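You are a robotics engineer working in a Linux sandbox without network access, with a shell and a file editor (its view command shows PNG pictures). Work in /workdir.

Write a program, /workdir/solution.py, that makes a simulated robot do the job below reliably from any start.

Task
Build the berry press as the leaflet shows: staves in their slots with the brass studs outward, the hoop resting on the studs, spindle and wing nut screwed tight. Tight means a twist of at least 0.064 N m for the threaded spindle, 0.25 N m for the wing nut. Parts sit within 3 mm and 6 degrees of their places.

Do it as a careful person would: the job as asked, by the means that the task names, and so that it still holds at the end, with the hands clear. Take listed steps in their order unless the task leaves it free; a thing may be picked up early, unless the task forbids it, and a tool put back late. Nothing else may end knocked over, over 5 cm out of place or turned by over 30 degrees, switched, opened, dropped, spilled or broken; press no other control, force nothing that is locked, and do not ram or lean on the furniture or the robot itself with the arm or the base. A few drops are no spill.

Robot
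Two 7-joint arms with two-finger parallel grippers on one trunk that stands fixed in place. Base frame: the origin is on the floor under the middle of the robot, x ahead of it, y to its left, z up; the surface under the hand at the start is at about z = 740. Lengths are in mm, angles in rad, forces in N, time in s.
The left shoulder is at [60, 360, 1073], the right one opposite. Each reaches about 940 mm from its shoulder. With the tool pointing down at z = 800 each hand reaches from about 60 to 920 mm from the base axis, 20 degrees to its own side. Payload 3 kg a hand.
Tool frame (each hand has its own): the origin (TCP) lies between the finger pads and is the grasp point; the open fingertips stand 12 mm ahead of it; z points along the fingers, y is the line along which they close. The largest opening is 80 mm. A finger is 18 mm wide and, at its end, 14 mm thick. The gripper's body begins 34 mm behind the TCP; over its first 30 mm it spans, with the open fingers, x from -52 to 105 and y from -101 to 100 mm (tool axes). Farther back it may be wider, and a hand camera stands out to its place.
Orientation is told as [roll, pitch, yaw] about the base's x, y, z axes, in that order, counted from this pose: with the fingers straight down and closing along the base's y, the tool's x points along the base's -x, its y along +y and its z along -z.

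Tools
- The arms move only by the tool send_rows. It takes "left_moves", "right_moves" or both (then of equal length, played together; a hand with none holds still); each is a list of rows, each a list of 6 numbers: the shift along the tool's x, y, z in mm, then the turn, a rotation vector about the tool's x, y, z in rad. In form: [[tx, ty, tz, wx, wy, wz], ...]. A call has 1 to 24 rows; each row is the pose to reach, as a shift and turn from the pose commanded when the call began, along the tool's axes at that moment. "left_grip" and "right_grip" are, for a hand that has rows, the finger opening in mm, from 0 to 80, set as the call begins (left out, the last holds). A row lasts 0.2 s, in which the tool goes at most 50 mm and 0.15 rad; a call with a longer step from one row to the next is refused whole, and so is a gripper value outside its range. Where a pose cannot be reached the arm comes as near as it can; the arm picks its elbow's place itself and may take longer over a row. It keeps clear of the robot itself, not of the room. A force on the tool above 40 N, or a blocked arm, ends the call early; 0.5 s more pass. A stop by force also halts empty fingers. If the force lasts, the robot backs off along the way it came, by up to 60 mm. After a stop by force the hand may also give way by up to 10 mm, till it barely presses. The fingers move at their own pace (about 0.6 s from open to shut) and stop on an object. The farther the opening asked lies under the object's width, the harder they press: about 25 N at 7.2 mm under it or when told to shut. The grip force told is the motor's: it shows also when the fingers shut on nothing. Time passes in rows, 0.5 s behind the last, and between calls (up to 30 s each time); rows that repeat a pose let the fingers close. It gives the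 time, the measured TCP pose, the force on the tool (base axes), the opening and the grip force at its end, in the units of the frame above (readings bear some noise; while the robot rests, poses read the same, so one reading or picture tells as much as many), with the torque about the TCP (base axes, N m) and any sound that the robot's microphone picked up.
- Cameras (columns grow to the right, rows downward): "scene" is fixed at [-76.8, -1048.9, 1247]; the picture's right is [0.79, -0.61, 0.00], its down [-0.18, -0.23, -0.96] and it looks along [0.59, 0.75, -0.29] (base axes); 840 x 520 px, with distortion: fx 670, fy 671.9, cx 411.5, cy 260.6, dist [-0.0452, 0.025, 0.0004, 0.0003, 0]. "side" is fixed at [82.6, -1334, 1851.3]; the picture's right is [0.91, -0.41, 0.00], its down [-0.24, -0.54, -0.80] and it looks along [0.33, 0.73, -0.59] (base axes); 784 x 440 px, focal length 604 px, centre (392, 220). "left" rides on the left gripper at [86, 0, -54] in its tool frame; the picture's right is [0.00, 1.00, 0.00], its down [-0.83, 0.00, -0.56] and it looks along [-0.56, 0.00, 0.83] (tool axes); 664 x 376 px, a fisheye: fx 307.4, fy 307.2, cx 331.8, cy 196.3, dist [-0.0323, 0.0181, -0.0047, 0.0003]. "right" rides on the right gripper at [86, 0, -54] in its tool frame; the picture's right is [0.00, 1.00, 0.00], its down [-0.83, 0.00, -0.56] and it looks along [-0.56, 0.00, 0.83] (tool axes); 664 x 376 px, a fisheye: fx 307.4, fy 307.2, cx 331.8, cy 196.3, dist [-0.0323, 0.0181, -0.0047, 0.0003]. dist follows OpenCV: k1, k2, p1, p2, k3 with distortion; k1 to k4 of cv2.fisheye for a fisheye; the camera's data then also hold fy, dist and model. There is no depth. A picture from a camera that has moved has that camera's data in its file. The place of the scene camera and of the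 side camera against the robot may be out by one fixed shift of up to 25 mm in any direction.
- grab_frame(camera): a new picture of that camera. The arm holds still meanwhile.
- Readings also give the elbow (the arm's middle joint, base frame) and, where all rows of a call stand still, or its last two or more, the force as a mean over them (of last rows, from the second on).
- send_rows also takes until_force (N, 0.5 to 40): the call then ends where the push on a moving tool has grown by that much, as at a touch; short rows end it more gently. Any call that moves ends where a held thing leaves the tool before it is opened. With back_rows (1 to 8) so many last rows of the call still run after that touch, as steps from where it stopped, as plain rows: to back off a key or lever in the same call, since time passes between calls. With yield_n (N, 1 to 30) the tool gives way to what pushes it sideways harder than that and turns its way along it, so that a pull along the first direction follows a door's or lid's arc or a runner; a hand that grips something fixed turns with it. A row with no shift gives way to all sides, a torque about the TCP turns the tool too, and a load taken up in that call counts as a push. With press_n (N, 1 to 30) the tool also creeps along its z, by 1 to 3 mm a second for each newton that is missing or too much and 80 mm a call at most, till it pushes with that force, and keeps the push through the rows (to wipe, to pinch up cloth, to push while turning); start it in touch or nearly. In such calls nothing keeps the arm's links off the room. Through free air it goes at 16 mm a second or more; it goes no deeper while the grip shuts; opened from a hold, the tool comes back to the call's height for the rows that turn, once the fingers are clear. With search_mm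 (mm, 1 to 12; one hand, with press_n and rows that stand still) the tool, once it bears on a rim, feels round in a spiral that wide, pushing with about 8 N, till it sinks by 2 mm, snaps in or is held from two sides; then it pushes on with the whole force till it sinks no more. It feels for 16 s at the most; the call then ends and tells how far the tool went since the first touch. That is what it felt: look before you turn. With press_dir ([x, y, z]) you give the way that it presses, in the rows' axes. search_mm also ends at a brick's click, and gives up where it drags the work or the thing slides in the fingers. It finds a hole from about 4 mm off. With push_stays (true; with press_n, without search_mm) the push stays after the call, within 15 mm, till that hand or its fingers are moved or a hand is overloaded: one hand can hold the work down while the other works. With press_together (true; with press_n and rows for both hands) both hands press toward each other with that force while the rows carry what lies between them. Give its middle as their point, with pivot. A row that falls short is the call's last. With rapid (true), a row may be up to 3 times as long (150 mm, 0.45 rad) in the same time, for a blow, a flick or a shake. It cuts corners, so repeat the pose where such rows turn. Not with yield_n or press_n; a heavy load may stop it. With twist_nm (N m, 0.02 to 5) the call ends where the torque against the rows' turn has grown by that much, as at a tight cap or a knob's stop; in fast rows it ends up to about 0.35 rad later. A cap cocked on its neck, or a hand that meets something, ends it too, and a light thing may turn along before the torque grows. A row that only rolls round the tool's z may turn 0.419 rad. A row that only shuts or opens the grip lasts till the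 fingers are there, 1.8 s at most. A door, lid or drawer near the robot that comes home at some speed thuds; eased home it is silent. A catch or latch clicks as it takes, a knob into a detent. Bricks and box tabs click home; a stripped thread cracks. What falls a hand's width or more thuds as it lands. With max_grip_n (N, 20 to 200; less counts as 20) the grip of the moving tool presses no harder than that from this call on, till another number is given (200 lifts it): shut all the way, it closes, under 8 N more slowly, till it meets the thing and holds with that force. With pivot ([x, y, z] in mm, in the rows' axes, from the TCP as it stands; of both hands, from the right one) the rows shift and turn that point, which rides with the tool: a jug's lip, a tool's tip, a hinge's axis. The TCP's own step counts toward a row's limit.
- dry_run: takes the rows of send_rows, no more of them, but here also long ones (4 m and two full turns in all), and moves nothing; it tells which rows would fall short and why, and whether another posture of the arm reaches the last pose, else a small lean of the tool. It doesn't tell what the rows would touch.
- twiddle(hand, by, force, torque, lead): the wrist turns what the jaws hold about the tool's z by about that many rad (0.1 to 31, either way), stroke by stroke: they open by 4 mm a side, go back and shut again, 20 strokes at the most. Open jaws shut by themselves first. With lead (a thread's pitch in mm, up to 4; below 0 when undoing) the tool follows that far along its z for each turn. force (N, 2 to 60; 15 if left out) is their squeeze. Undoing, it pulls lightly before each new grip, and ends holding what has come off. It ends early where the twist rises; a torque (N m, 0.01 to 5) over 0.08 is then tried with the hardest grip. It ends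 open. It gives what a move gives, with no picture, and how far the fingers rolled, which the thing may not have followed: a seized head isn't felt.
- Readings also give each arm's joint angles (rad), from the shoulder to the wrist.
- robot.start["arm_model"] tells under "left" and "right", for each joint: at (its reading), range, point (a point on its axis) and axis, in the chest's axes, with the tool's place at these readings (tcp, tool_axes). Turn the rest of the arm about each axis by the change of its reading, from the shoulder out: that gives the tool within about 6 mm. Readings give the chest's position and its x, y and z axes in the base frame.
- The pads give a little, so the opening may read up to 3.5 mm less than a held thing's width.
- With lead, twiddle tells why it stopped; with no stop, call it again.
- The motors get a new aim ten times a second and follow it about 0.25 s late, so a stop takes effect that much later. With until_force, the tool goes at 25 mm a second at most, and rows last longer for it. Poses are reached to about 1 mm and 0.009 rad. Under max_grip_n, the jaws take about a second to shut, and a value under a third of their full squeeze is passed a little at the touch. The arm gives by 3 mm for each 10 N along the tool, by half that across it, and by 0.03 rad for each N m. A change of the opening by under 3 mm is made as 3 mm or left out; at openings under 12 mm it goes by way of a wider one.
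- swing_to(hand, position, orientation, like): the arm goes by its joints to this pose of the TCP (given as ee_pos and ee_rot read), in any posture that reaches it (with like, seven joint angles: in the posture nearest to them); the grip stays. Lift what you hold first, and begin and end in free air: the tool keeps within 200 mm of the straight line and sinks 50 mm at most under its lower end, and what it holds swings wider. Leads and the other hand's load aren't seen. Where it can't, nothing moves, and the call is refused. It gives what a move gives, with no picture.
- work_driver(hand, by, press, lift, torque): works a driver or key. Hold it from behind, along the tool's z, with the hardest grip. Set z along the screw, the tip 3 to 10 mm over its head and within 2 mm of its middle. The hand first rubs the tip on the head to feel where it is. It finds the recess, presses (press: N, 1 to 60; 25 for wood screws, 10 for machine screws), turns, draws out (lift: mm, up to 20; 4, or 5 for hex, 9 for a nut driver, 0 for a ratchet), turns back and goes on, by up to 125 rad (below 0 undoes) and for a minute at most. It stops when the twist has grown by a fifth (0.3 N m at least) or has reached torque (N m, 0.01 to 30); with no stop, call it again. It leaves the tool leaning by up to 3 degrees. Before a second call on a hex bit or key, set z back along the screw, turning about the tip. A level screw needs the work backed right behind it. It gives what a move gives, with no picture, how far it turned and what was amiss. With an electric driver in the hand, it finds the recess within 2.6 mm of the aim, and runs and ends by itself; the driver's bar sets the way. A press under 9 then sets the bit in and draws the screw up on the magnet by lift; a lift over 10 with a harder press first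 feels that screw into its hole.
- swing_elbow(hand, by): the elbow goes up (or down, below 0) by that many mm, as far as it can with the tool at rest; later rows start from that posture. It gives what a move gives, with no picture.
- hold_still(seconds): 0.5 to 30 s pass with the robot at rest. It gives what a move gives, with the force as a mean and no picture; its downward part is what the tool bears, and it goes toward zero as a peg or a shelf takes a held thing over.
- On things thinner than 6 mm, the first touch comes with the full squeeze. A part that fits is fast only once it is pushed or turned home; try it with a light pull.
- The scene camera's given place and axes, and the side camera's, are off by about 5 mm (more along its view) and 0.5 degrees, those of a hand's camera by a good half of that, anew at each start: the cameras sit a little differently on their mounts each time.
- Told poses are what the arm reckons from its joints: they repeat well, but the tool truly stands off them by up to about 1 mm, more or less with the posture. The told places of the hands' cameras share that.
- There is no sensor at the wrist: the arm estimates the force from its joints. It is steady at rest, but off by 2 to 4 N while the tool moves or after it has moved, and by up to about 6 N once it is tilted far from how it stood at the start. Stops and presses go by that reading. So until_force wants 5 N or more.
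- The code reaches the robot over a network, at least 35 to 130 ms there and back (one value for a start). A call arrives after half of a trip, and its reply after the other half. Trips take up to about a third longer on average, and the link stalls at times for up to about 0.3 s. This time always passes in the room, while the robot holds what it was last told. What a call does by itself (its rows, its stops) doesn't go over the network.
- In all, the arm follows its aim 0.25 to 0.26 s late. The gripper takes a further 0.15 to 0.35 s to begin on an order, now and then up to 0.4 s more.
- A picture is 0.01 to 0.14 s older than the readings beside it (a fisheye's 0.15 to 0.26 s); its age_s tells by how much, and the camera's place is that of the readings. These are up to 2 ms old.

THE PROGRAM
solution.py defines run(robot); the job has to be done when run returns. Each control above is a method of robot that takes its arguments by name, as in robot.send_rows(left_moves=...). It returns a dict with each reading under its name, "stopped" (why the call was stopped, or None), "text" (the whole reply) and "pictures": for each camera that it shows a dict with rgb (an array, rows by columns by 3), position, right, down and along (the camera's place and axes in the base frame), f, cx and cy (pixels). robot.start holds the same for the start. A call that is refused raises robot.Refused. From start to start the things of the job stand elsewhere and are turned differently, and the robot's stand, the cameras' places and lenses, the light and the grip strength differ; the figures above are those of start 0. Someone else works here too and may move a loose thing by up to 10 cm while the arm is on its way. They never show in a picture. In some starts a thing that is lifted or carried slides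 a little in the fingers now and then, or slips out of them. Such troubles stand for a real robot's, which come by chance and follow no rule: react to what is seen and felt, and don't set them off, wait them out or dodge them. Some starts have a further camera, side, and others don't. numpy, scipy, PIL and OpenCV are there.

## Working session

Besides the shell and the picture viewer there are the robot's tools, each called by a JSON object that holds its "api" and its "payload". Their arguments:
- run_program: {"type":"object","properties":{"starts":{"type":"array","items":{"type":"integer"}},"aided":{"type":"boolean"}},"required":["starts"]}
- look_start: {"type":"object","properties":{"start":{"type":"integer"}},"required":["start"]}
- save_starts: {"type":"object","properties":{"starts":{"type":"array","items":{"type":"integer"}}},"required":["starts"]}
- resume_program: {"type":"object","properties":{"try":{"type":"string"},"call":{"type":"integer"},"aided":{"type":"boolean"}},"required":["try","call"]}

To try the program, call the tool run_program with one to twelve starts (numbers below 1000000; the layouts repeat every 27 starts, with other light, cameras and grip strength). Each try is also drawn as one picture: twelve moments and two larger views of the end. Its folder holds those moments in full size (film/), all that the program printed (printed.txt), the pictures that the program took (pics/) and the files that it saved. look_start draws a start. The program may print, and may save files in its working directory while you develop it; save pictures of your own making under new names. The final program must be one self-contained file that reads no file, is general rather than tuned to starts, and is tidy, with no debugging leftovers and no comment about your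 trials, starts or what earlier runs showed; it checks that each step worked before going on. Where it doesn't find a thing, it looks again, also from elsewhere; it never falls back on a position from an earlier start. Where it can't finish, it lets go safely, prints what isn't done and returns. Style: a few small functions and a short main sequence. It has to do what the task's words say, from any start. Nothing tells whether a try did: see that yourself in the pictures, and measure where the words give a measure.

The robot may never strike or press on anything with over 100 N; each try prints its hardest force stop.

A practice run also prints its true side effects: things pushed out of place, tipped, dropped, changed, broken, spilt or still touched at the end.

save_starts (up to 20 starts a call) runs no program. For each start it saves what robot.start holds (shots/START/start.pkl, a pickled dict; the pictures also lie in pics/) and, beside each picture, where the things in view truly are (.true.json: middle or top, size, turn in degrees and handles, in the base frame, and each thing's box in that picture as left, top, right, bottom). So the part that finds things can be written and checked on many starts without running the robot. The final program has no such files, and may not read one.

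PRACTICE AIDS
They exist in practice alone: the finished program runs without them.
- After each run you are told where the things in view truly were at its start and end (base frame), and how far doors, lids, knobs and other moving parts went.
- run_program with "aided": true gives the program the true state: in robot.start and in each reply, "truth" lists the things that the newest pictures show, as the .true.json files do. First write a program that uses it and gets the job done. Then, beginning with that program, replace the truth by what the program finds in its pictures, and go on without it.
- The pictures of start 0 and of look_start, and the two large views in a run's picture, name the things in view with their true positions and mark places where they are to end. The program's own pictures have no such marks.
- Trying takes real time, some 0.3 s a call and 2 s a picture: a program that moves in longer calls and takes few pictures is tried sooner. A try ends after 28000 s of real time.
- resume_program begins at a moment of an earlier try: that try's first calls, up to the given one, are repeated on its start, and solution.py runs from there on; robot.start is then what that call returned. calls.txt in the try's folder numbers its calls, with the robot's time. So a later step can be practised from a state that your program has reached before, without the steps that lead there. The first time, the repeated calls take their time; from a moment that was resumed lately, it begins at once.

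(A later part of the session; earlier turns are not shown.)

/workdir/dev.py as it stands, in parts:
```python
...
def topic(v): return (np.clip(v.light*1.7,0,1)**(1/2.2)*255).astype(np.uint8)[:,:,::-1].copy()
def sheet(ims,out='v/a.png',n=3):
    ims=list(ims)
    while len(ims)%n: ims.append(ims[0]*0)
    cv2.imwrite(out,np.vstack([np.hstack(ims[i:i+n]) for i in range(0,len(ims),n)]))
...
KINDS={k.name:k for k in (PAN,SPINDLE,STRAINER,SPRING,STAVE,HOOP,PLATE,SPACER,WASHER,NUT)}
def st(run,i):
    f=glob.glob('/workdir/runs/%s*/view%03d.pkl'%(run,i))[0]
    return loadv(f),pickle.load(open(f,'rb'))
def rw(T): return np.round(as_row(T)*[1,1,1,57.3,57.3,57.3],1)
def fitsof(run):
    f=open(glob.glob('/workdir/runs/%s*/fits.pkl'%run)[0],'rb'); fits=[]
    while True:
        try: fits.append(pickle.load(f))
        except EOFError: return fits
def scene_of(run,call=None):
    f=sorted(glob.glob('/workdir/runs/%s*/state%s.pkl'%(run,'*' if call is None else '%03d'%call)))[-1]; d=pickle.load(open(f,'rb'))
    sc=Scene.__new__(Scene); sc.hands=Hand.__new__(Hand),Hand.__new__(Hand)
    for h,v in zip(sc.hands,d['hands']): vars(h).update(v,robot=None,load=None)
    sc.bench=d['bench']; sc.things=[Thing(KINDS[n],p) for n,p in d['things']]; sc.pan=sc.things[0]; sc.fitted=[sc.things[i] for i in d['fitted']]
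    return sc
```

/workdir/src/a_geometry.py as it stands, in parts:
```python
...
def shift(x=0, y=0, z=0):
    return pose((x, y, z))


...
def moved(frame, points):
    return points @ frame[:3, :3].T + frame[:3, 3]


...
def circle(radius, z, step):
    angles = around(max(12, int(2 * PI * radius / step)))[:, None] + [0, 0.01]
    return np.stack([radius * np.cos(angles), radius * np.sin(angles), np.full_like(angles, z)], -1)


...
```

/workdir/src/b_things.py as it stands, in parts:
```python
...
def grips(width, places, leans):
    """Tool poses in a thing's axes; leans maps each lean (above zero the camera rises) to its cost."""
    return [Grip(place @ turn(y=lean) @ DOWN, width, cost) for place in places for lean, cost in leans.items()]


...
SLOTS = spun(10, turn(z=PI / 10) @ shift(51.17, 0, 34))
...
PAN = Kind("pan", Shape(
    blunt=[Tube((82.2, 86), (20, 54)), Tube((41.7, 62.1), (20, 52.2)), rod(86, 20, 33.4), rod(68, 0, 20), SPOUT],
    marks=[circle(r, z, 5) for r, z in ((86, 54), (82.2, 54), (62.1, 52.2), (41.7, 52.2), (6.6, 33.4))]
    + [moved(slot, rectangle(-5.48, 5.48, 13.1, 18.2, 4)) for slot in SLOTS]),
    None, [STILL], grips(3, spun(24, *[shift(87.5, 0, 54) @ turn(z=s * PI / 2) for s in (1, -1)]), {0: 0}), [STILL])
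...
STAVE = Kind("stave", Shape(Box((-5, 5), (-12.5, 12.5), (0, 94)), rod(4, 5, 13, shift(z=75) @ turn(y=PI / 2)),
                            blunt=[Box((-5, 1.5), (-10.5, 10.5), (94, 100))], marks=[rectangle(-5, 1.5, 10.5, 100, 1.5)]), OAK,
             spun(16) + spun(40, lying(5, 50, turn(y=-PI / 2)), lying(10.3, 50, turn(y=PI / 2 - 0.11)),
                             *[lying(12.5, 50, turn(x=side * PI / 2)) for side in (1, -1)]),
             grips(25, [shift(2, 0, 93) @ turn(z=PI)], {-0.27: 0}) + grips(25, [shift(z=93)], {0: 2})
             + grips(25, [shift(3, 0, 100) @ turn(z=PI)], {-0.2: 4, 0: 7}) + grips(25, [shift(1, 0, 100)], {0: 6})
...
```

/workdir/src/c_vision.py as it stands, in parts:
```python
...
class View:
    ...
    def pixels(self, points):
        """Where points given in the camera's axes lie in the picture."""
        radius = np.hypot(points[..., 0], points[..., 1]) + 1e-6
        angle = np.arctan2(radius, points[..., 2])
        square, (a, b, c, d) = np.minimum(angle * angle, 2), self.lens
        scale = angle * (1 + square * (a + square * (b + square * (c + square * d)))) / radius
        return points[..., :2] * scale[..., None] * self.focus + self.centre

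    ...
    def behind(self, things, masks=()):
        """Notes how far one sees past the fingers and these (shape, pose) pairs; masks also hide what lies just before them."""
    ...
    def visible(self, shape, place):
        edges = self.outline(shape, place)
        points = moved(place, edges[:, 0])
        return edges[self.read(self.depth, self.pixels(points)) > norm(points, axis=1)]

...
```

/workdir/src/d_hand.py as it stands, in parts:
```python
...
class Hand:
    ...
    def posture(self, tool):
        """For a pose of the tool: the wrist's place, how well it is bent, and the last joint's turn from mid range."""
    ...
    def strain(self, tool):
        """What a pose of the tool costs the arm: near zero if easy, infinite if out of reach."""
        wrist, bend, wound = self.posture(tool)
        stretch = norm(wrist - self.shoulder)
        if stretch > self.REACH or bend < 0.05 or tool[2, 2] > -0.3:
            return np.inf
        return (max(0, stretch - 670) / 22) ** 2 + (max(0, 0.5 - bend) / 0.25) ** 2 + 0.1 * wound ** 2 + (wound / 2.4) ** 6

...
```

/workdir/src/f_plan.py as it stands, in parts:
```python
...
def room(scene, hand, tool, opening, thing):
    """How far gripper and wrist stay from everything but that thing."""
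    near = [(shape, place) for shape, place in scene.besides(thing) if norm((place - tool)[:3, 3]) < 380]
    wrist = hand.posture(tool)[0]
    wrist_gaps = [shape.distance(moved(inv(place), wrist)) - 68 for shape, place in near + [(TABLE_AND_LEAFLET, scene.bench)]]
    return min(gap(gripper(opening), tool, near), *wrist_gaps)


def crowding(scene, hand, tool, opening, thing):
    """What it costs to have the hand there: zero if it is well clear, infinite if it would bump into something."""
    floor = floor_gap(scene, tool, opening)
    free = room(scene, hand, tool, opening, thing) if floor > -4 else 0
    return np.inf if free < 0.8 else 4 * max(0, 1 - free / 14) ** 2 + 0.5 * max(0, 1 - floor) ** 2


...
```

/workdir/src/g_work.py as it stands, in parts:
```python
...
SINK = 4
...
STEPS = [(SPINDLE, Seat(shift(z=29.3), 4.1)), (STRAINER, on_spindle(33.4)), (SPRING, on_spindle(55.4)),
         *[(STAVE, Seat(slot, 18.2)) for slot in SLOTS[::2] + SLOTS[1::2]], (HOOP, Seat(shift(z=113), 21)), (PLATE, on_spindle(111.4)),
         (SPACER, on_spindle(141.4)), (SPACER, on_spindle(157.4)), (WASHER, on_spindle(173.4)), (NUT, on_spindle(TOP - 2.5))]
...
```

View /workdir/runs/035_start146/film.png

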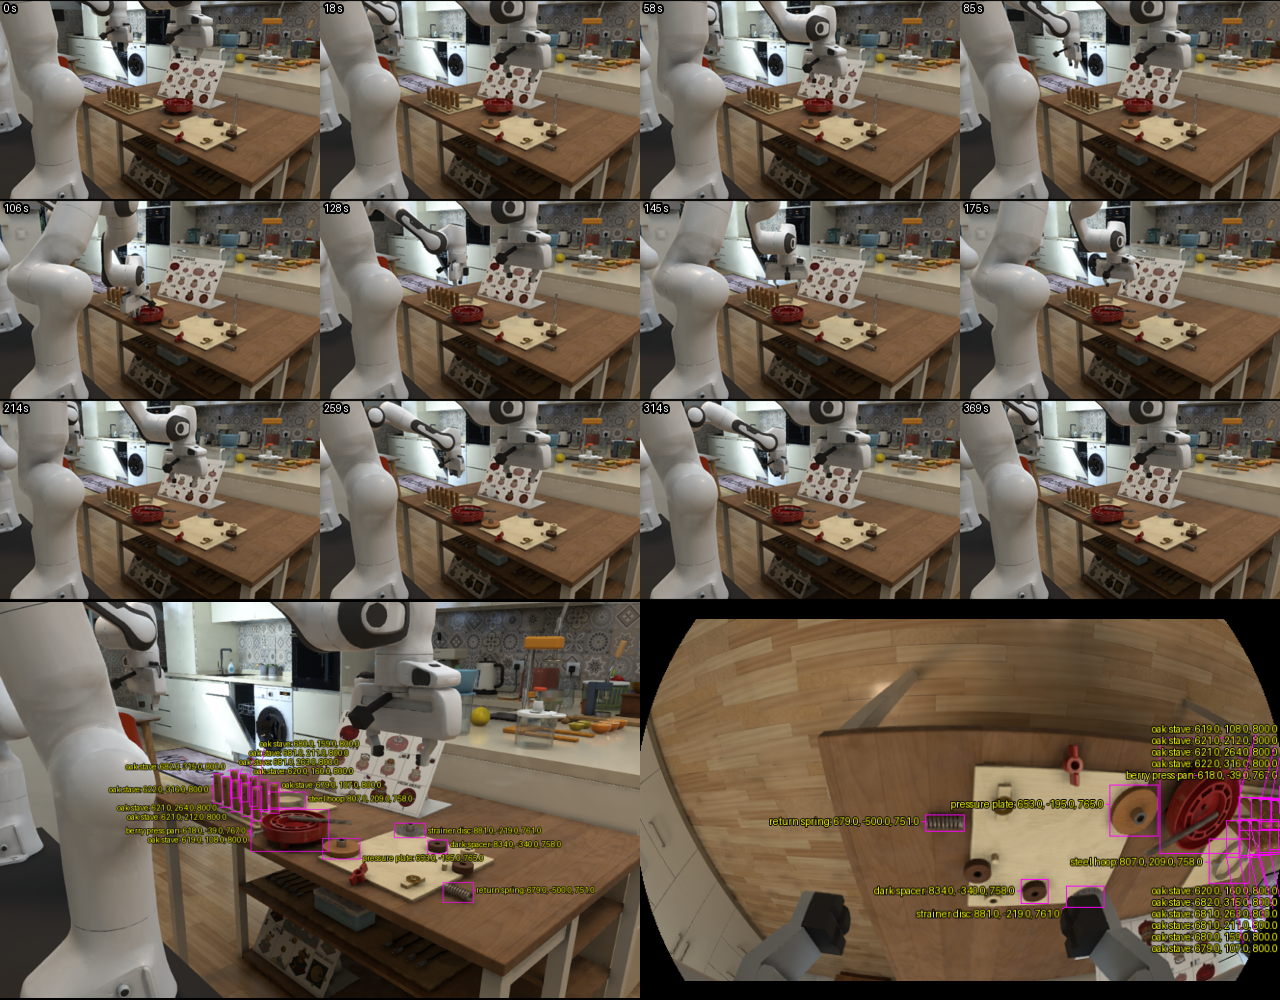

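View /workdir/runs/035_start151/film.png

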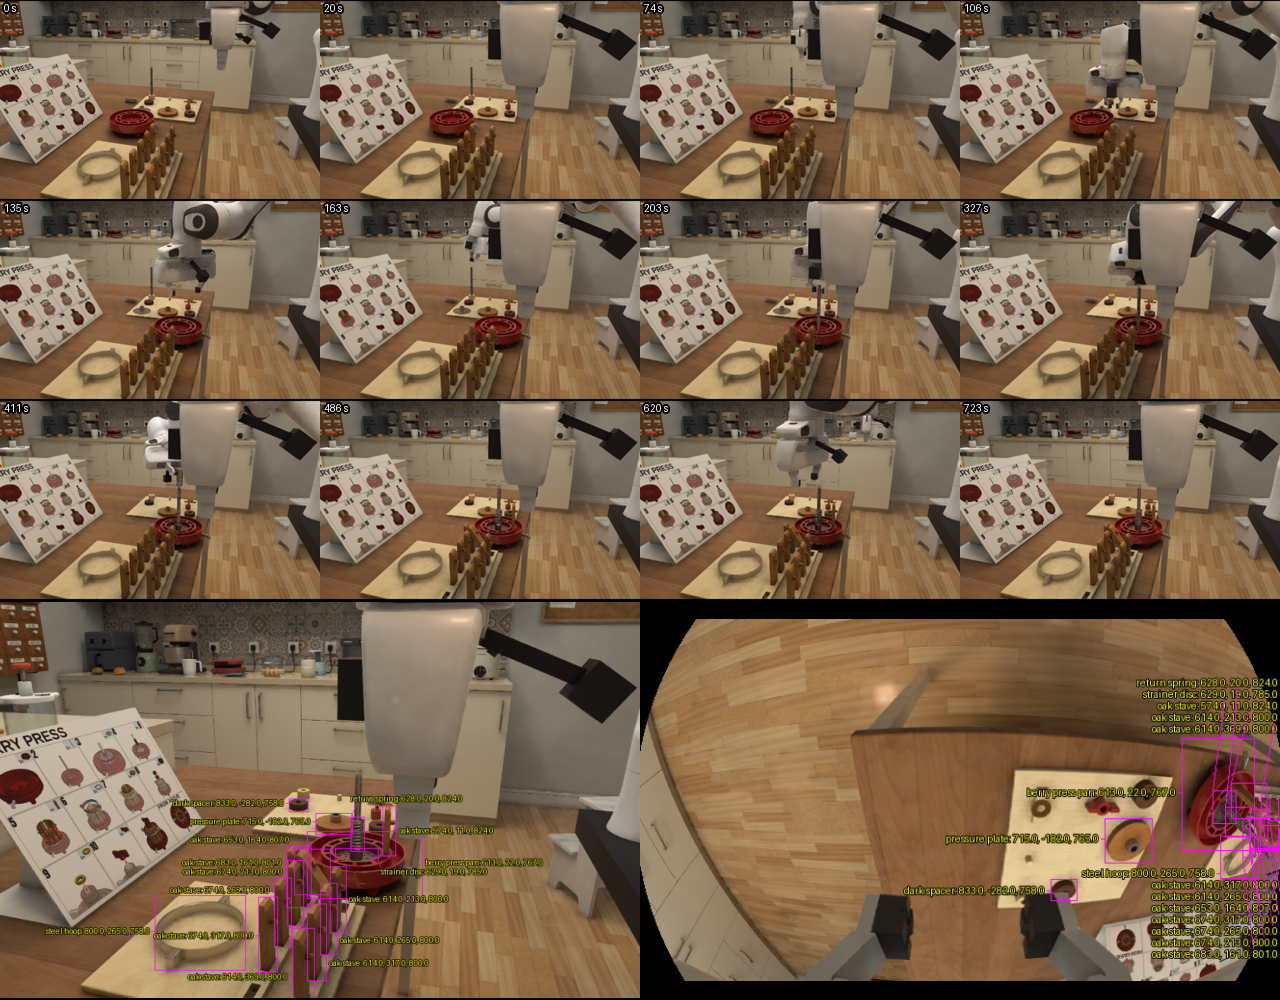

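```bash
cd /workdir && grep -v "steer miss" runs/035_start142/log.txt | cut -c1-170 | awk -F'[][ ]' '$2>=375' | head -70; echo ======; grep -v "steer miss" runs/035_start135/log.txt | cut -c1-170 | awk -F'[][ ]' '$2>=484 && $2<530'; echo =====; grep -v "steer miss" runs/035_start154/log.txt | cut -c1-170 | awk -F'[][ ]' '$2>=538 && $2<560'; grep -h "left the tool" runs/034*/log.txt -B3 | cut -c1-150
```

```text
[378 719s]   hold v67 0.59/0.48/0.25 d [ 0.2 -0.2  0.2] [0.1 0.3 0. ]
[378 719s]   lowest 18.2 of 18.2
[387 730s]   hold v68 0.00/0.00/0.67 d [ 8.7  0.7 -7.1] [-0.2  2.   0.1]
[390 732s]   hold v69 0.46/0.54/0.42 d [0.3 0.1 4.3] [-0.1  0.8 -0. ]
[390 732s]   lowest 17.1 of 18.2
[399 743s]   hold v70 0.60/0.62/0.22 d [-0.1  0.3 -0.1] [-0.  0.  0.]
[399 743s]   lowest 17.3 of 18.2
[405 749s]   hold v71 0.62/0.52/0.50 d [ 0.1 -0.   0.1] [-0.1  0.2  0. ]
[405 749s]   lowest 17.3 of 18.2
[413 758s]   hold v72 0.49/0.52/0.36 d [ 0.1  0.1 -0.4] [-0.1  0.3  0.1]
[413 758s]   lowest 18.2 of 18.2
[419 764s]   hold v73 0.51/0.51/0.35 d [ 0.  -0.1  0.4] [ 0.1 -0.   0. ]
[419 764s]   lowest 17.4 of 18.2
[429 776s]   hold v74 0.52/0.53/0.31 d [ 0.1  0.  -0.4] [-0.1  0.2  0. ]
[429 776s]   lowest 18.2 of 18.2
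[437 785s]   hold v75 0.58/0.58/0.32 d [ 0.  -0.   0.4] [ 0. -0.  0.]
[437 785s]   lowest 17.4 of 18.2
[442 790s]   hold v76 0.56/0.54/0.40 d [-0.1 -0.1  0.2] [0.1 0.  0. ]
[442 790s]   lowered False height 29.7
[446 798s]   hold v77 0.46/0.41/0.67 d [-7.9 -0.7  1.9] [ 0.1 -2.6 -0.1]
[450 804s]   SET DOWN [692.6 164.7 750.3   0.    0.  179.8]
======
[487 906s]   follow v87 stave True 0.69 [608.6 312.4 750.8] tilt 0 d [ 0.1 -1.5  1.5  0.   0.  -0.4]
[490 910s]   took, opening 24.0 off [-0.9  0.   0.8 -0.   0.2  0. ]
[491 912s]   ! send l the held thing left the tool [604.4, 312.5, 1003.8] [-0.4, 0.6, 1.8] 0.0 
[491 912s]   lowered True height 128.6
[492 913s]   LOST
[496 917s]   follow v88 stave False 0.25 [608.6 312.4 750.8] tilt 0 d [-0.  0.  0.  0.  0.  0.]
[499 919s]   follow v89 stave True 0.65 [622.5 310.4 903.6] tilt 0 d [-14.1   2.5   0.4   0.    0.   -0.8]
[499 919s]   FOUND AGAIN stave [622.5 310.4 903.6  -0.   -0.2 179.9]
[499 919s] plan stave left cost 6.0 at [623. 310. 904.] lean 0.20>0.20 wound 0.9>-0.4
[503 923s]   follow v90 stave False 0.24 [622.5 310.4 903.6] tilt 0 d [ 0.  0.  0. -0. -0. -0.]
[507 928s]   follow v91 stave True 0.72 [632.  309.6 903.3] tilt 0 d [-9.4  0.8 -0.3  0.   0.  -0.4]
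[507 928s]   FOUND AGAIN stave [632.  309.6 903.3  -0.   -0.2 179.5]
[507 928s] plan stave left cost 6.0 at [632. 310. 903.] lean 0.20>0.20 wound 0.9>-0.4
[511 932s]   follow v92 stave False 0.13 [632.  309.6 903.3] tilt 0 d [ 0.  0.  0. -0. -0.  0.]
[515 937s]   follow v93 stave True 0.68 [638.1 309.2 903.4] tilt 0 d [-6.2  0.4  0.2 -0.  -0.   0.2]
[515 937s]   FOUND AGAIN stave [638.1 309.2 903.4  -0.   -0.2 179.7]
[515 937s] plan stave left cost 6.0 at [638. 309. 903.] lean 0.20>0.20 wound 0.9>-0.4
[519 942s]   follow v94 stave False 0.15 [638.1 309.2 903.4] tilt 0 d [-0.  0.  0. -0. -0. -0.]
[523 946s]   follow v95 stave True 0.64 [642.1 308.8 903.1] tilt 0 d [-3.9  0.4 -0.3  0.   0.  -0. ]
[523 946s]   FOUND AGAIN stave [642.1 308.8 903.1  -0.   -0.2 179.7]
[523 946s] plan stave left cost 6.0 at [642. 309. 903.] lean 0.20>0.20 wound 0.9>-0.4
[527 950s]   follow v96 stave False 0.22 [642.1 308.8 903.1] tilt 0 d [-0.  0.  0.  0.  0. -0.]
=====
[543 987s]   follow v99 wing nut True 0.56/0.57 [ 579.  -319.9  751.4] tilt 90 d [ 0.6  0.9  1.  -0.2  0.6  0. ]
[546 992s]   took, opening 55.8 off [ 0.2  0.  -0.2 -0.   0.  -0. ]
[547 994s]   ! send l F passed its limit at 40 N (the readings are from after the stop) (han [564.6, -316.8, 972.4] [-2.0, 0.6, 0.6] 55.8 
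[549 995s]   hold v100 0.58/0.41/0.60 d [ 0.5  0.2 -0.9] [-0.7  0.2  0.4]
[549 995s]   follow v100 pan True 0.80 [633.5  45.  739.8] tilt 0 d [ 0.6 -1.1 -0.2  0.   0.   0. ]
[553 1002s]   hold v101 0.62/0.47/0.64 d [ 0.4  0.5 -0.4] [-0.4 -0.1  0.3]
[553 1002s]   lowest 0.0 of 2.5
[393 727s] plan hoop left cost 1.2 at [824. 255. 749.] lean 0.00>0.00 wound -0.8>-0.4
[397 732s]   follow v70 hoop True 0.56/0.61 [820.9 251.5 748.4] tilt 0 d [-2.9 -3.7 -0.5  0.   0.   0.2]
[400 736s]   took, opening 11.8 off [ 0.1  0.   0.4 -0.   0.1  0. ]
[402 739s]   ! send l the held thing left the tool [807.2, 304.9, 960.4] [-0.2, 2.5, -0.3] 0.0 {'heard': 'thud'}
--
[465 844s] plan pressure plate right cost 0.1 at [ 716. -132.  750.] lean 0.00>0.00 wound -0.7>0.0
[470 854s]   follow v78 pressure plate True 0.76/0.76 [ 714.9 -132.   750.6] tilt 0 d [-0.9  0.4  0.2  0.   0.   0.1]
[473 858s]   took, opening 21.8 off [-0.4  0.  -0.3 -0.  -0.1  0. ]
[474 860s]   ! send r the held thing left the tool [713.9, -132.3, 938.1] [0.2, -0.7, 0.3] 0.0 
--
[565 988s] plan wing nut left cost 6.2 at [ 576. -311.  752.] lean 0.81>0.80 wound -1.0>-1.2
[568 991s]   follow v94 wing nut True 0.47/0.55 [ 576.5 -311.1  753.8] tilt 95 d [-0.1  1.8 -0.3  2.8  0.1 -2.7]
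[571 996s]   took, opening 55.4 off [-1.8 -0.   2.8  0.   0.3 -0. ]
[572 998s]   ! send l the held thing left the tool [559.6, -305.2, 881.8] [-2.2, 2.3, 2.2] 0.0 
--
[79 151s] plan spindle right cost 1.8 at [ 861. -513.  748.] lean 0.25>0.25 wound -0.5>-0.1
[83 158s]   follow v19 spindle True 0.75 [ 864.  -512.3  748.4] tilt 0 d [ 2.7  0.8  0.1  0.   0.  -0. ]
[86 161s]   took, opening 11.5 off [0.3 0.  0.7 0.  0.2 0. ]
[87 162s]   ! send r the held thing left the tool [863.6, -511.6, 1013.0] [0.3, -1.0, -0.8] 0.0 
```

```bash
cd /workdir && cut -c1-170 runs/035_start142/log.txt | awk -F'[][ ]' '$2>=358 && $2<400' | head -40; tail -8 runs/035_start142/log.txt | cut -c1-170; cat fv.py; python3 fv.py 035_start142 65 66 67 68 69 70
```

```text
[358 683s]   hold v63 0.66/0.49/0.66 d [ 0.5 -0.   0.2] [-0.   0.5  0. ]
[358 683s]   lowered True height 13.1
[362 688s]   INSPECT v64 True 0.90/0.74
[362 688s] === stave (cpu 72 wall 1426)
[362 688s] plan stave left cost 11.1 at [695. 164. 750.] lean 0.00>0.00 wound -2.1>0.5
[367 699s]   follow v65 stave True 0.63 [692.6 164.7 750.3] tilt 0 d [ 2.2 -0.6  0.   0.   0.   0.4]
[370 703s]   took, opening 24.1 off [ 0.9  0.  -1.8  0.  -0.1  0. ]
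[374 710s]   hold v66 0.70/0.54/0.70 d [-1.  -0.4 -0.5] [ 0.4 -0.8 -0. ]
[378 719s]   hold v67 0.59/0.48/0.25 d [ 0.2 -0.2  0.2] [0.1 0.3 0. ]
[378 719s]   lowest 18.2 of 18.2
[384 728s]   steer miss [-0.05 -0.31 -0.18] rot [0.4 0.  0. ]
[387 730s]   hold v68 0.00/0.00/0.67 d [ 8.7  0.7 -7.1] [-0.2  2.   0.1]
[390 732s]   hold v69 0.46/0.54/0.42 d [0.3 0.1 4.3] [-0.1  0.8 -0. ]
[390 732s]   lowest 17.1 of 18.2
[395 740s]   steer miss [ 0.08 -0.26 -0.08] rot [ 0.1 -0.2  0.1]
[399 743s]   hold v70 0.60/0.62/0.22 d [-0.1  0.3 -0.1] [-0.  0.  0.]
[399 743s]   lowest 17.3 of 18.2
[433 782s]   steer miss [-0.11  0.15 -0.21] rot [-0.1 -0.1 -0.1]
[437 785s]   hold v75 0.58/0.58/0.32 d [ 0.  -0.   0.4] [ 0. -0.  0.]
[437 785s]   lowest 17.4 of 18.2
[438 787s]   steer miss [ 0.   -0.3  -0.53] rot [-0.1 -0.1 -0.2]
[442 790s]   hold v76 0.56/0.54/0.40 d [-0.1 -0.1  0.2] [0.1 0.  0. ]
[442 790s]   lowered False height 29.7
[446 798s]   hold v77 0.46/0.41/0.67 d [-7.9 -0.7  1.9] [ 0.1 -2.6 -0.1]
[450 804s]   SET DOWN [692.6 164.7 750.3   0.    0.  179.8]
# fv.py run view... : overlays the fits made on those views
from dev import *
run=glob.glob('runs/%s*'%sys.argv[1])[0]
fits=[]
with open(run+'/fits.pkl','rb') as f:
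    while True:
        try: fits.append(pickle.load(f))
        except EOFError: break
KINDS={k.name:k for k in (PAN,SPINDLE,STRAINER,SPRING,STAVE,HOOP,PLATE,SPACER,WASHER,NUT)}
ims=[]
for a in sys.argv[2:]:
    full=a.endswith('f'); i=int(a.rstrip('f'))
    v=loadv(run+'/view%03d.pkl'%i)
    mine=[f for f in fits if f[0]==i and f[1]!='pan'] or [f for f in fits if f[0]==i]
    if full or not mine:
        im=cv2.resize(topic(v)[::-1,::-1][:,144:520],(420,420),interpolation=cv2.INTER_CUBIC); cv2.putText(im,'v%d'%i,(4,16),0,.5,(0,255,255),1); ims.append(im); continue
    for n,name,T,ag,reach in mine:
        v.behind([])
        ims.append(overlay(v,[(KINDS[name].shape,T)],size=420,label='v%d %s r%d %.2f'%(i,name,reach,ag)))
sheet(ims)
```

View /workdir/v/a.png

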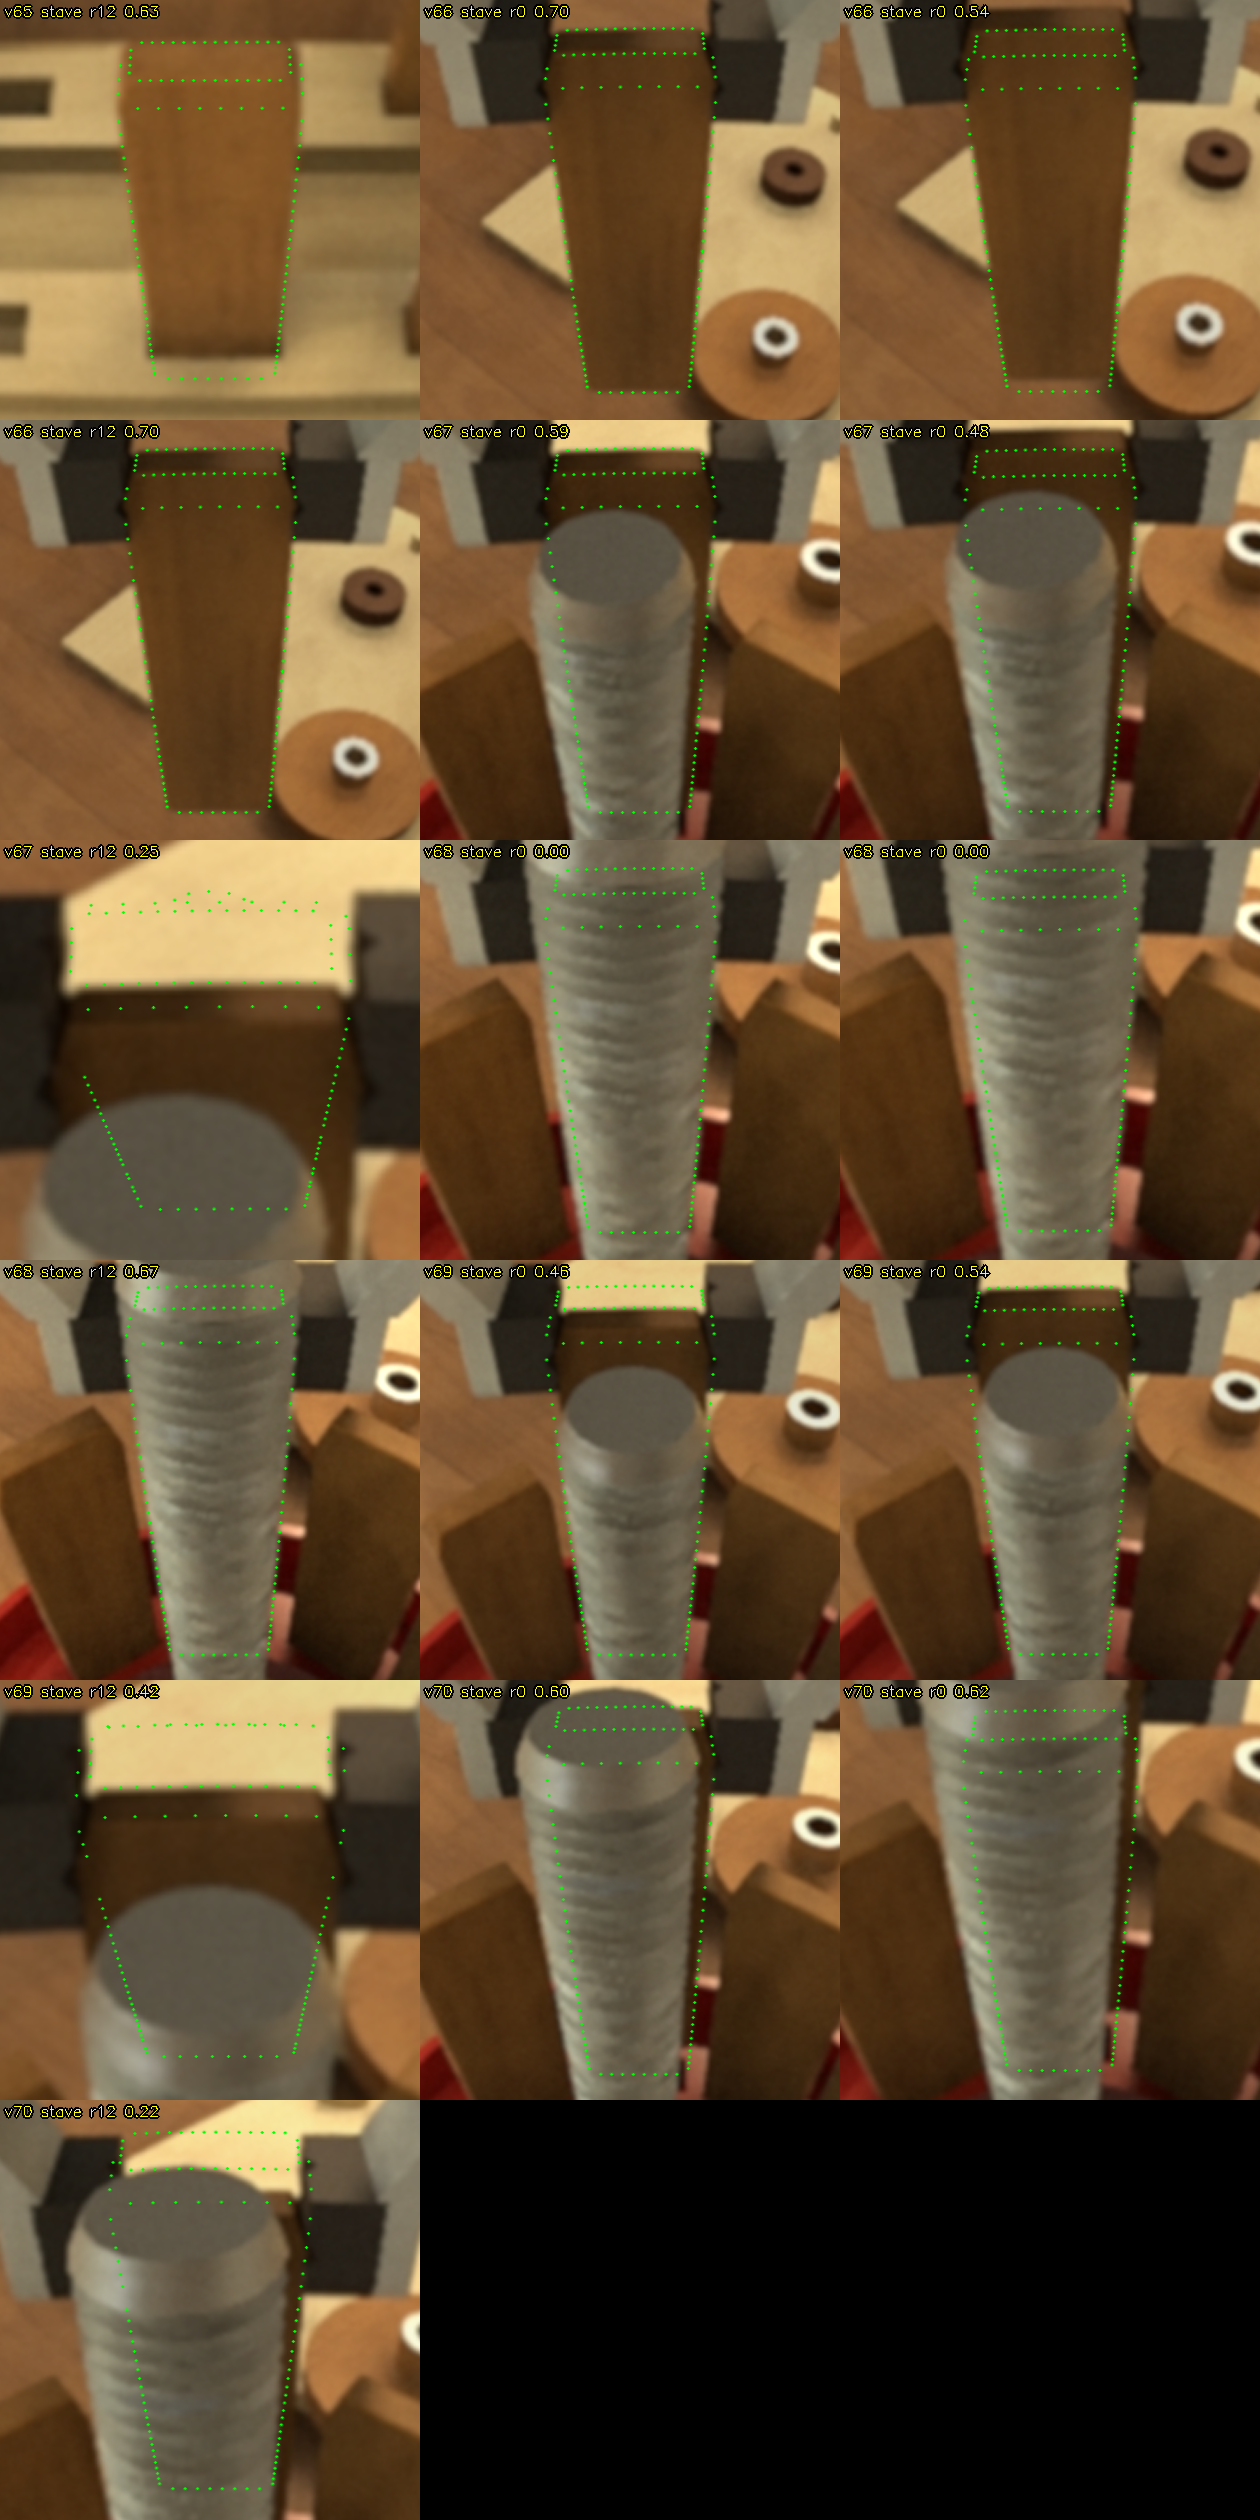

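```bash
cd /workdir && cat > t31.py <<'E'
from dev import *
sc=scene_of('035_start142',362)
n=len(sc.fitted); kind,seat=STEPS[n]
goal=sc.pan.place@shift(z=seat.entry-SINK)@seat.place
print(n,rw(goal),rw(sc.pan.place))
things=[t for t in sc.things if t.kind is STAVE and t not in sc.fitted]
for h in sc.hands:
  for i,g in enumerate(STAVE.grips[:5]):
    print(h.side,i,g.cost,'goal strain %.1f'%h.strain(goal@g.tool),np.round(h.posture(goal@g.tool)[1:],2),'room %.1f crowd %.1f'%(room(sc,h,goal@g.tool,39,things[0]),crowding(sc,h,goal@g.tool,39,things[0])),'take',[round(h.strain(t.place@g.tool)+crowding(sc,h,t.place@g.tool,39,t),1) for t in things])
E
python3 t31.py; grep -h "plan stave" runs/03[45]*/log.txt | awk '{print $5,$7,$(NF-2)}' | awk '{c=int($2); h[$3" "c]++} END{for(k in h) print k,h[k]}' | sort | tr '\n' ';'
```

```text
9 [672.6 -62.3 787.9   0.    0.  -51.4] [ 640.7  -22.3  739.7   -0.    -0.  -177.4]
left 0 0 goal strain 6.6 [ 0.96 -2.64] room -2.2 crowd inf take [np.float64(2.2), np.float64(2.2), np.float64(2.2), np.float64(2.2)]
left 1 2 goal strain 0.0 [0.97 0.49] room -3.8 crowd inf take [np.float64(3.0), np.float64(3.1), np.float64(2.9), np.float64(3.0)]
left 2 4 goal strain 4.4 [ 0.98 -2.64] room 4.5 crowd 1.9 take [np.float64(1.4), np.float64(1.4), np.float64(1.5), np.float64(1.4)]
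left 3 7 goal strain 2.5 [ 0.98 -2.65] room 1.7 crowd 3.1 take [np.float64(1.4), np.float64(1.4), np.float64(1.4), np.float64(1.4)]
left 4 6 goal strain 0.0 [0.97 0.49] room 3.2 crowd 2.4 take [np.float64(2.2), np.float64(2.4), np.float64(2.1), np.float64(2.3)]
right 0 0 goal strain 0.2 [0.94 1.19] room -2.2 crowd inf take [np.float64(3.3), np.float64(inf), np.float64(3.7), np.float64(inf)]
right 1 2 goal strain 0.9 [ 0.89 -2.13] room -3.8 crowd inf take [np.float64(inf), np.float64(inf), np.float64(inf), np.float64(inf)]
right 2 4 goal strain 0.1 [0.93 1.15] room 4.5 crowd 1.9 take [np.float64(3.3), np.float64(inf), np.float64(3.9), np.float64(inf)]
right 3 7 goal strain 0.1 [0.9  1.01] room 1.7 crowd 3.1 take [np.float64(inf), np.float64(inf), np.float64(inf), np.float64(inf)]
right 4 6 goal strain 0.9 [ 0.9  -2.13] room 3.2 crowd 2.4 take [np.float64(inf), np.float64(inf), np.float64(inf), np.float64(inf)]
 0 28;0.00>0.00 10 1;0.00>0.00 11 5;0.00>0.00 2 1;0.00>0.00 3 1;0.00>0.00 5 3;0.01>0.00 8 1;0.20>0.20 10 2;0.20>0.20 11 1;0.20>0.20 6 22;0.20>0.20 7 19;0.20>0.20 8 15;0.20>0.20 9 7;0.27>0.27 1 1;0.27>0.27 2 60;0.27>0.27 3 15;0.27>0.27 4 3;0.27>0.27 5 2;0.28>0.27 0 1;0.29>0.27 0 1;0.33>0.27 1 1;0.37>0.20 8 1;0.54>1.00 17 1;0.56>1.00 17 1;0.57>1.00 15 1;0.57>1.00 18 1;
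```

```bash
cd /workdir && cut -c1-150 runs/035_start135/log.txt | grep -v lowest | awk -F'[][ ]' '$2>=185 && $2<320' | head -90
```

```text
[185 431s]   took, opening 24.3 off [0.6 0.  0.2 0.  0.2 0. ]
[189 437s]   hold v36 0.73/0.55/0.68 d [ 0.5 -0.  -0.2] [0.2 0.5 0. ]
[193 447s]   hold v37 0.75/0.61/0.74 d [ 1.1 -0.  -0.2] [0. 1. 0.]
[195 450s]   steer miss [ 0.23  0.01 -0.09] rot [0.2 0.2 0.2]
[196 452s]   ! send r F touch [625.8, -83.3, 885.5] [-0.6, 1.3, 0.5] 24.3 
[199 454s]   hold v38 0.69/0.60/0.73 d [ 0.4 -0.1 -0.2] [ 0.   0.4 -0. ]
[202 459s]   steer miss [-0.19  0.02 -0.19] rot [-0.1 -0.3 -0.1]
[203 461s]   ! send r F touch [626.8, -84.6, 885.0] [-0.3, 0.0, 1.5] 24.3 
[206 463s]   hold v39 0.65/0.58/0.73 d [ 0.4 -0.  -0.1] [0.1 0.3 0. ]
[207 465s]   steer miss [ 0.23 -0.1  -0.38] rot [-0.  -0.1 -0.1]
[208 467s]   ! send r F touch [626.9, -81.8, 885.4] [0.8, 0.7, 0.2] 24.3 
[211 469s]   hold v40 0.74/0.59/0.72 d [-1.3  0.2  0.3] [-0.2 -1.2  0.1]
[215 475s]   steer miss [ 0.18  0.16 -0.17] rot [-0.  -0.3 -0. ]
[219 480s]   hold v41 0.67/0.55/0.68 d [ 0.3  0.1 -0.2] [0.  0.2 0. ]
[219 480s]   lowered True height 1.1
[223 485s]   INSPECT v42 True 0.94/0.84
[223 485s] === stave (cpu 56 wall 945)
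[223 485s] plan stave right cost 3.4 at [611. 155. 749.] lean 0.27>0.27 wound -1.7>1.7
[227 492s]   follow v43 stave True 0.79 [611.5 157.  750.9] tilt 0 d [-0.2 -2.1  1.6  0.   0.   0.9]
[230 497s]   took, opening 24.3 off [-0.2  0.   0.7  0.  -0.3  0. ]
[235 507s]   hold v44 0.72/0.56/0.71 d [ 0.3 -0.4 -0.1] [ 0.3  0.3 -0.1]
[239 516s]   hold v45 0.71/0.61/0.72 d [ 1.  -0.1 -0.2] [ 0.1  0.9 -0.1]
[240 518s]   steer miss [0.18 0.03 0.46] rot [-0.   0.2  0.1]
[241 520s]   ! send r F touch [675.1, -41.9, 885.9] [-1.3, -0.7, -0.2] 24.3 
[244 522s]   hold v46 0.65/0.67/0.72 d [ 1.   0.3 -0.3] [-0.3  0.8 -0. ]
[248 529s]   steer miss [-0.14 -0.12  0.09] rot [ 0.1 -0.2 -0.1]
[249 531s]   ! send r F touch [676.8, -42.8, 885.4] [-1.3, 1.3, 1.2] 24.3 
[252 533s]   hold v47 0.61/0.60/0.73 d [ 0.1  0.4 -0.1] [-0.3  0.3  0.1]
[258 542s]   steer miss [0.12 0.09 0.34] rot [-0.2  0.1  0. ]
[259 544s]   ! send r F touch [674.4, -42.1, 885.6] [-0.6, -0.7, 1.5] 24.3 
[262 546s]   hold v48 0.66/0.56/0.73 d [-1.7 -0.2  0.4] [ 0.1 -1.2 -0.1]
[267 554s]   steer miss [-0.02  0.21 -0.23] rot [-0.1 -0.2 -0.1]
[268 556s]   ! send r F touch [676.2, -42.4, 885.4] [-1.7, 0.4, -0.8] 24.3 
[271 558s]   hold v49 0.60/0.62/0.71 d [ 0.8  0.2 -0.2] [-0.2  0.7  0. ]
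[274 563s]   steer miss [ 0.21  0.01 -0.17] rot [ 0.3  0.  -0.2]
[275 565s]   ! send r F touch [677.2, -43.7, 885.3] [-1.2, -0.3, -0.3] 24.3 
[278 567s]   hold v50 0.62/0.59/0.70 d [-0.   0.3  0. ] [-0.2 -0.1 -0. ]
[284 577s]   steer miss [-0.13  0.18 -0.1 ] rot [ 0.2 -0.1  0.3]
[285 579s]   ! send r F touch [674.0, -41.9, 885.6] [-2.1, 0.0, -0.6] 24.3 
[288 581s]   hold v51 0.63/0.51/0.70 d [-1.2  0.2  0.4] [-0.1 -0.7 -0. ]
[290 584s]   steer miss [-0.09  0.24 -0.14] rot [0.  0.1 0.1]
[291 586s]   ! send r F touch [678.1, -43.0, 885.3] [-1.4, 0.1, -0.1] 24.3 
[294 588s]   hold v52 0.65/0.50/0.70 d [-1.6  0.1  0.3] [-0.  -1.1 -0.1]
[299 596s]   steer miss [0.02 0.16 0.07] rot [ 0.   0.2 -0.2]
[300 598s]   ! send r F touch [672.4, -41.8, 885.7] [-2.1, -0.7, 1.7] 24.3 
[303 600s]   hold v53 0.64/0.59/0.69 d [-0.4 -0.   0.1] [-0.  -0.2 -0.1]
[303 600s]   lowered False height 33.2
[308 611s]   hold v54 0.62/0.53/0.62 d [-0.4 -0.  -0. ] [-0.  -0.5  0.1]
[312 617s]   SET DOWN [ 611.5  157.   750.9   -0.    -0.  -178.2]
[316 621s] pan [ 622.2  -29.9  739.2   -0.    -0.  -175.5]
[316 621s] plan stave right cost 3.7 at [610. 157. 751.] lean 0.27>0.27 wound -1.7>1.7
```

```bash
cd /workdir && cat > t32.py <<'E'
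from dev import *
run=sys.argv[1]; fits=fitsof(run); ims=[]
for i in map(int,sys.argv[2:]):
    v,d=st(run,i); mine=[f for f in fits if f[0]==i]
    stave=[f for f in mine if f[1]=='stave'][0][2]; pans=[f for f in mine if f[1]=='pan']
    pan=pans[0][2] if pans else d['things'][0][1]
    others=[(KINDS[n].shape,p) for n,p,f in d['things'][1:] if f]+[(STAVE.shape,stave)]
    v.behind(others); n=len(v.visible(PAN.shape,inv(v.camera)@pan))
    slot=min((pan@s for s in SLOTS),key=lambda s:norm((s-stave)[:2,3]))
    print(i,'pan edges',n,'fit',[round(f[3],2) for f in pans],'pan',rw(pan),'stave in slot',rw(inv(slot)@stave))
    uv=v.pixels(moved(inv(v.camera)@slot,np.array([0,0,22.]))); size=430; half=55; sc=size/2/half
    M=np.array([[-sc,0,size/2+sc*uv[0]],[0,-sc,size/2+sc*uv[1]]]); im=cv2.warpAffine(topic(v),M,(size,size),flags=cv2.INTER_CUBIC)
    for shape,T,col in ((PAN.shape,pan,(0,255,0)),(STAVE.shape,stave,(255,255,0))):
        for p in v.pixels(moved(inv(v.camera)@T,v.visible(shape,inv(v.camera)@T)[:,0]))@M[:,:2].T+M[:,2]: cv2.circle(im,(int(p[0]*16),int(p[1]*16)),14,col,-1,cv2.LINE_AA,4)
    ims.append(im)
sheet(ims[:3])
E
python3 t32.py 035_start135 45 49 37 46 47 48 50 51 52 38 39 40
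```

```text
45 pan edges 373 fit [np.float64(0.93)] pan [ 622.1  -29.9  739.4   -0.    -0.  -175.4] stave in slot [ 0.4  0.2 32.6 -0.  -0.8 -0.1]
49 pan edges 370 fit [np.float64(0.94)] pan [ 621.9  -30.2  739.5   -0.    -0.  -175.4] stave in slot [ 0.8 -0.2 33.1 -0.3 -0.5  0.1]
37 pan edges 387 fit [np.float64(0.93)] pan [ 621.6  -29.9  739.5   -0.    -0.  -175.4] stave in slot [ 1.   0.7 33.2 -0.1 -1.  -0.2]
46 pan edges 370 fit [np.float64(0.94)] pan [ 622.2  -30.   739.6   -0.    -0.  -175.4] stave in slot [ 0.6 -0.3 32.6 -0.3 -0.9 -0. ]
47 pan edges 371 fit [np.float64(0.94)] pan [ 622.   -30.1  739.6   -0.    -0.  -175.3] stave in slot [ 1.3 -0.5 32.8 -0.2 -0.1  0. ]
48 pan edges 381 fit [np.float64(0.94)] pan [ 622.   -29.9  739.5   -0.    -0.  -175.4] stave in slot [-2.9 -0.2 33.1 -0.   1.1  0.1]
50 pan edges 376 fit [np.float64(0.94)] pan [ 622.1  -29.7  739.6   -0.    -0.  -175.4] stave in slot [ 1.1 -0.8 32.8  0.1  0.   0.2]
51 pan edges 377 fit [np.float64(0.94)] pan [ 621.9  -29.8  739.6   -0.    -0.  -175.5] stave in slot [-3.2 -0.1 32.8  0.   0.8 -0.2]
52 pan edges 369 fit [np.float64(0.95)] pan [ 621.9  -29.9  739.7   -0.    -0.  -175.4] stave in slot [ 1.4 -0.7 33.3  0.   1.  -0.1]
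38 pan edges 388 fit [np.float64(0.93)] pan [ 621.8  -29.8  739.5   -0.    -0.  -175.4] stave in slot [ 0.6 -0.5 32.7  0.1 -0.5 -0.2]
39 pan edges 395 fit [np.float64(0.92)] pan [ 622.2  -29.4  739.3   -0.    -0.  -175.4] stave in slot [ 1.3 -0.  33.1  0.   0.1  0.1]
40 pan edges 396 fit [np.float64(0.93)] pan [ 621.7  -29.6  739.4   -0.    -0.  -175.3] stave in slot [-2.9 -0.  33.  -0.2  1.2  0. ]
```

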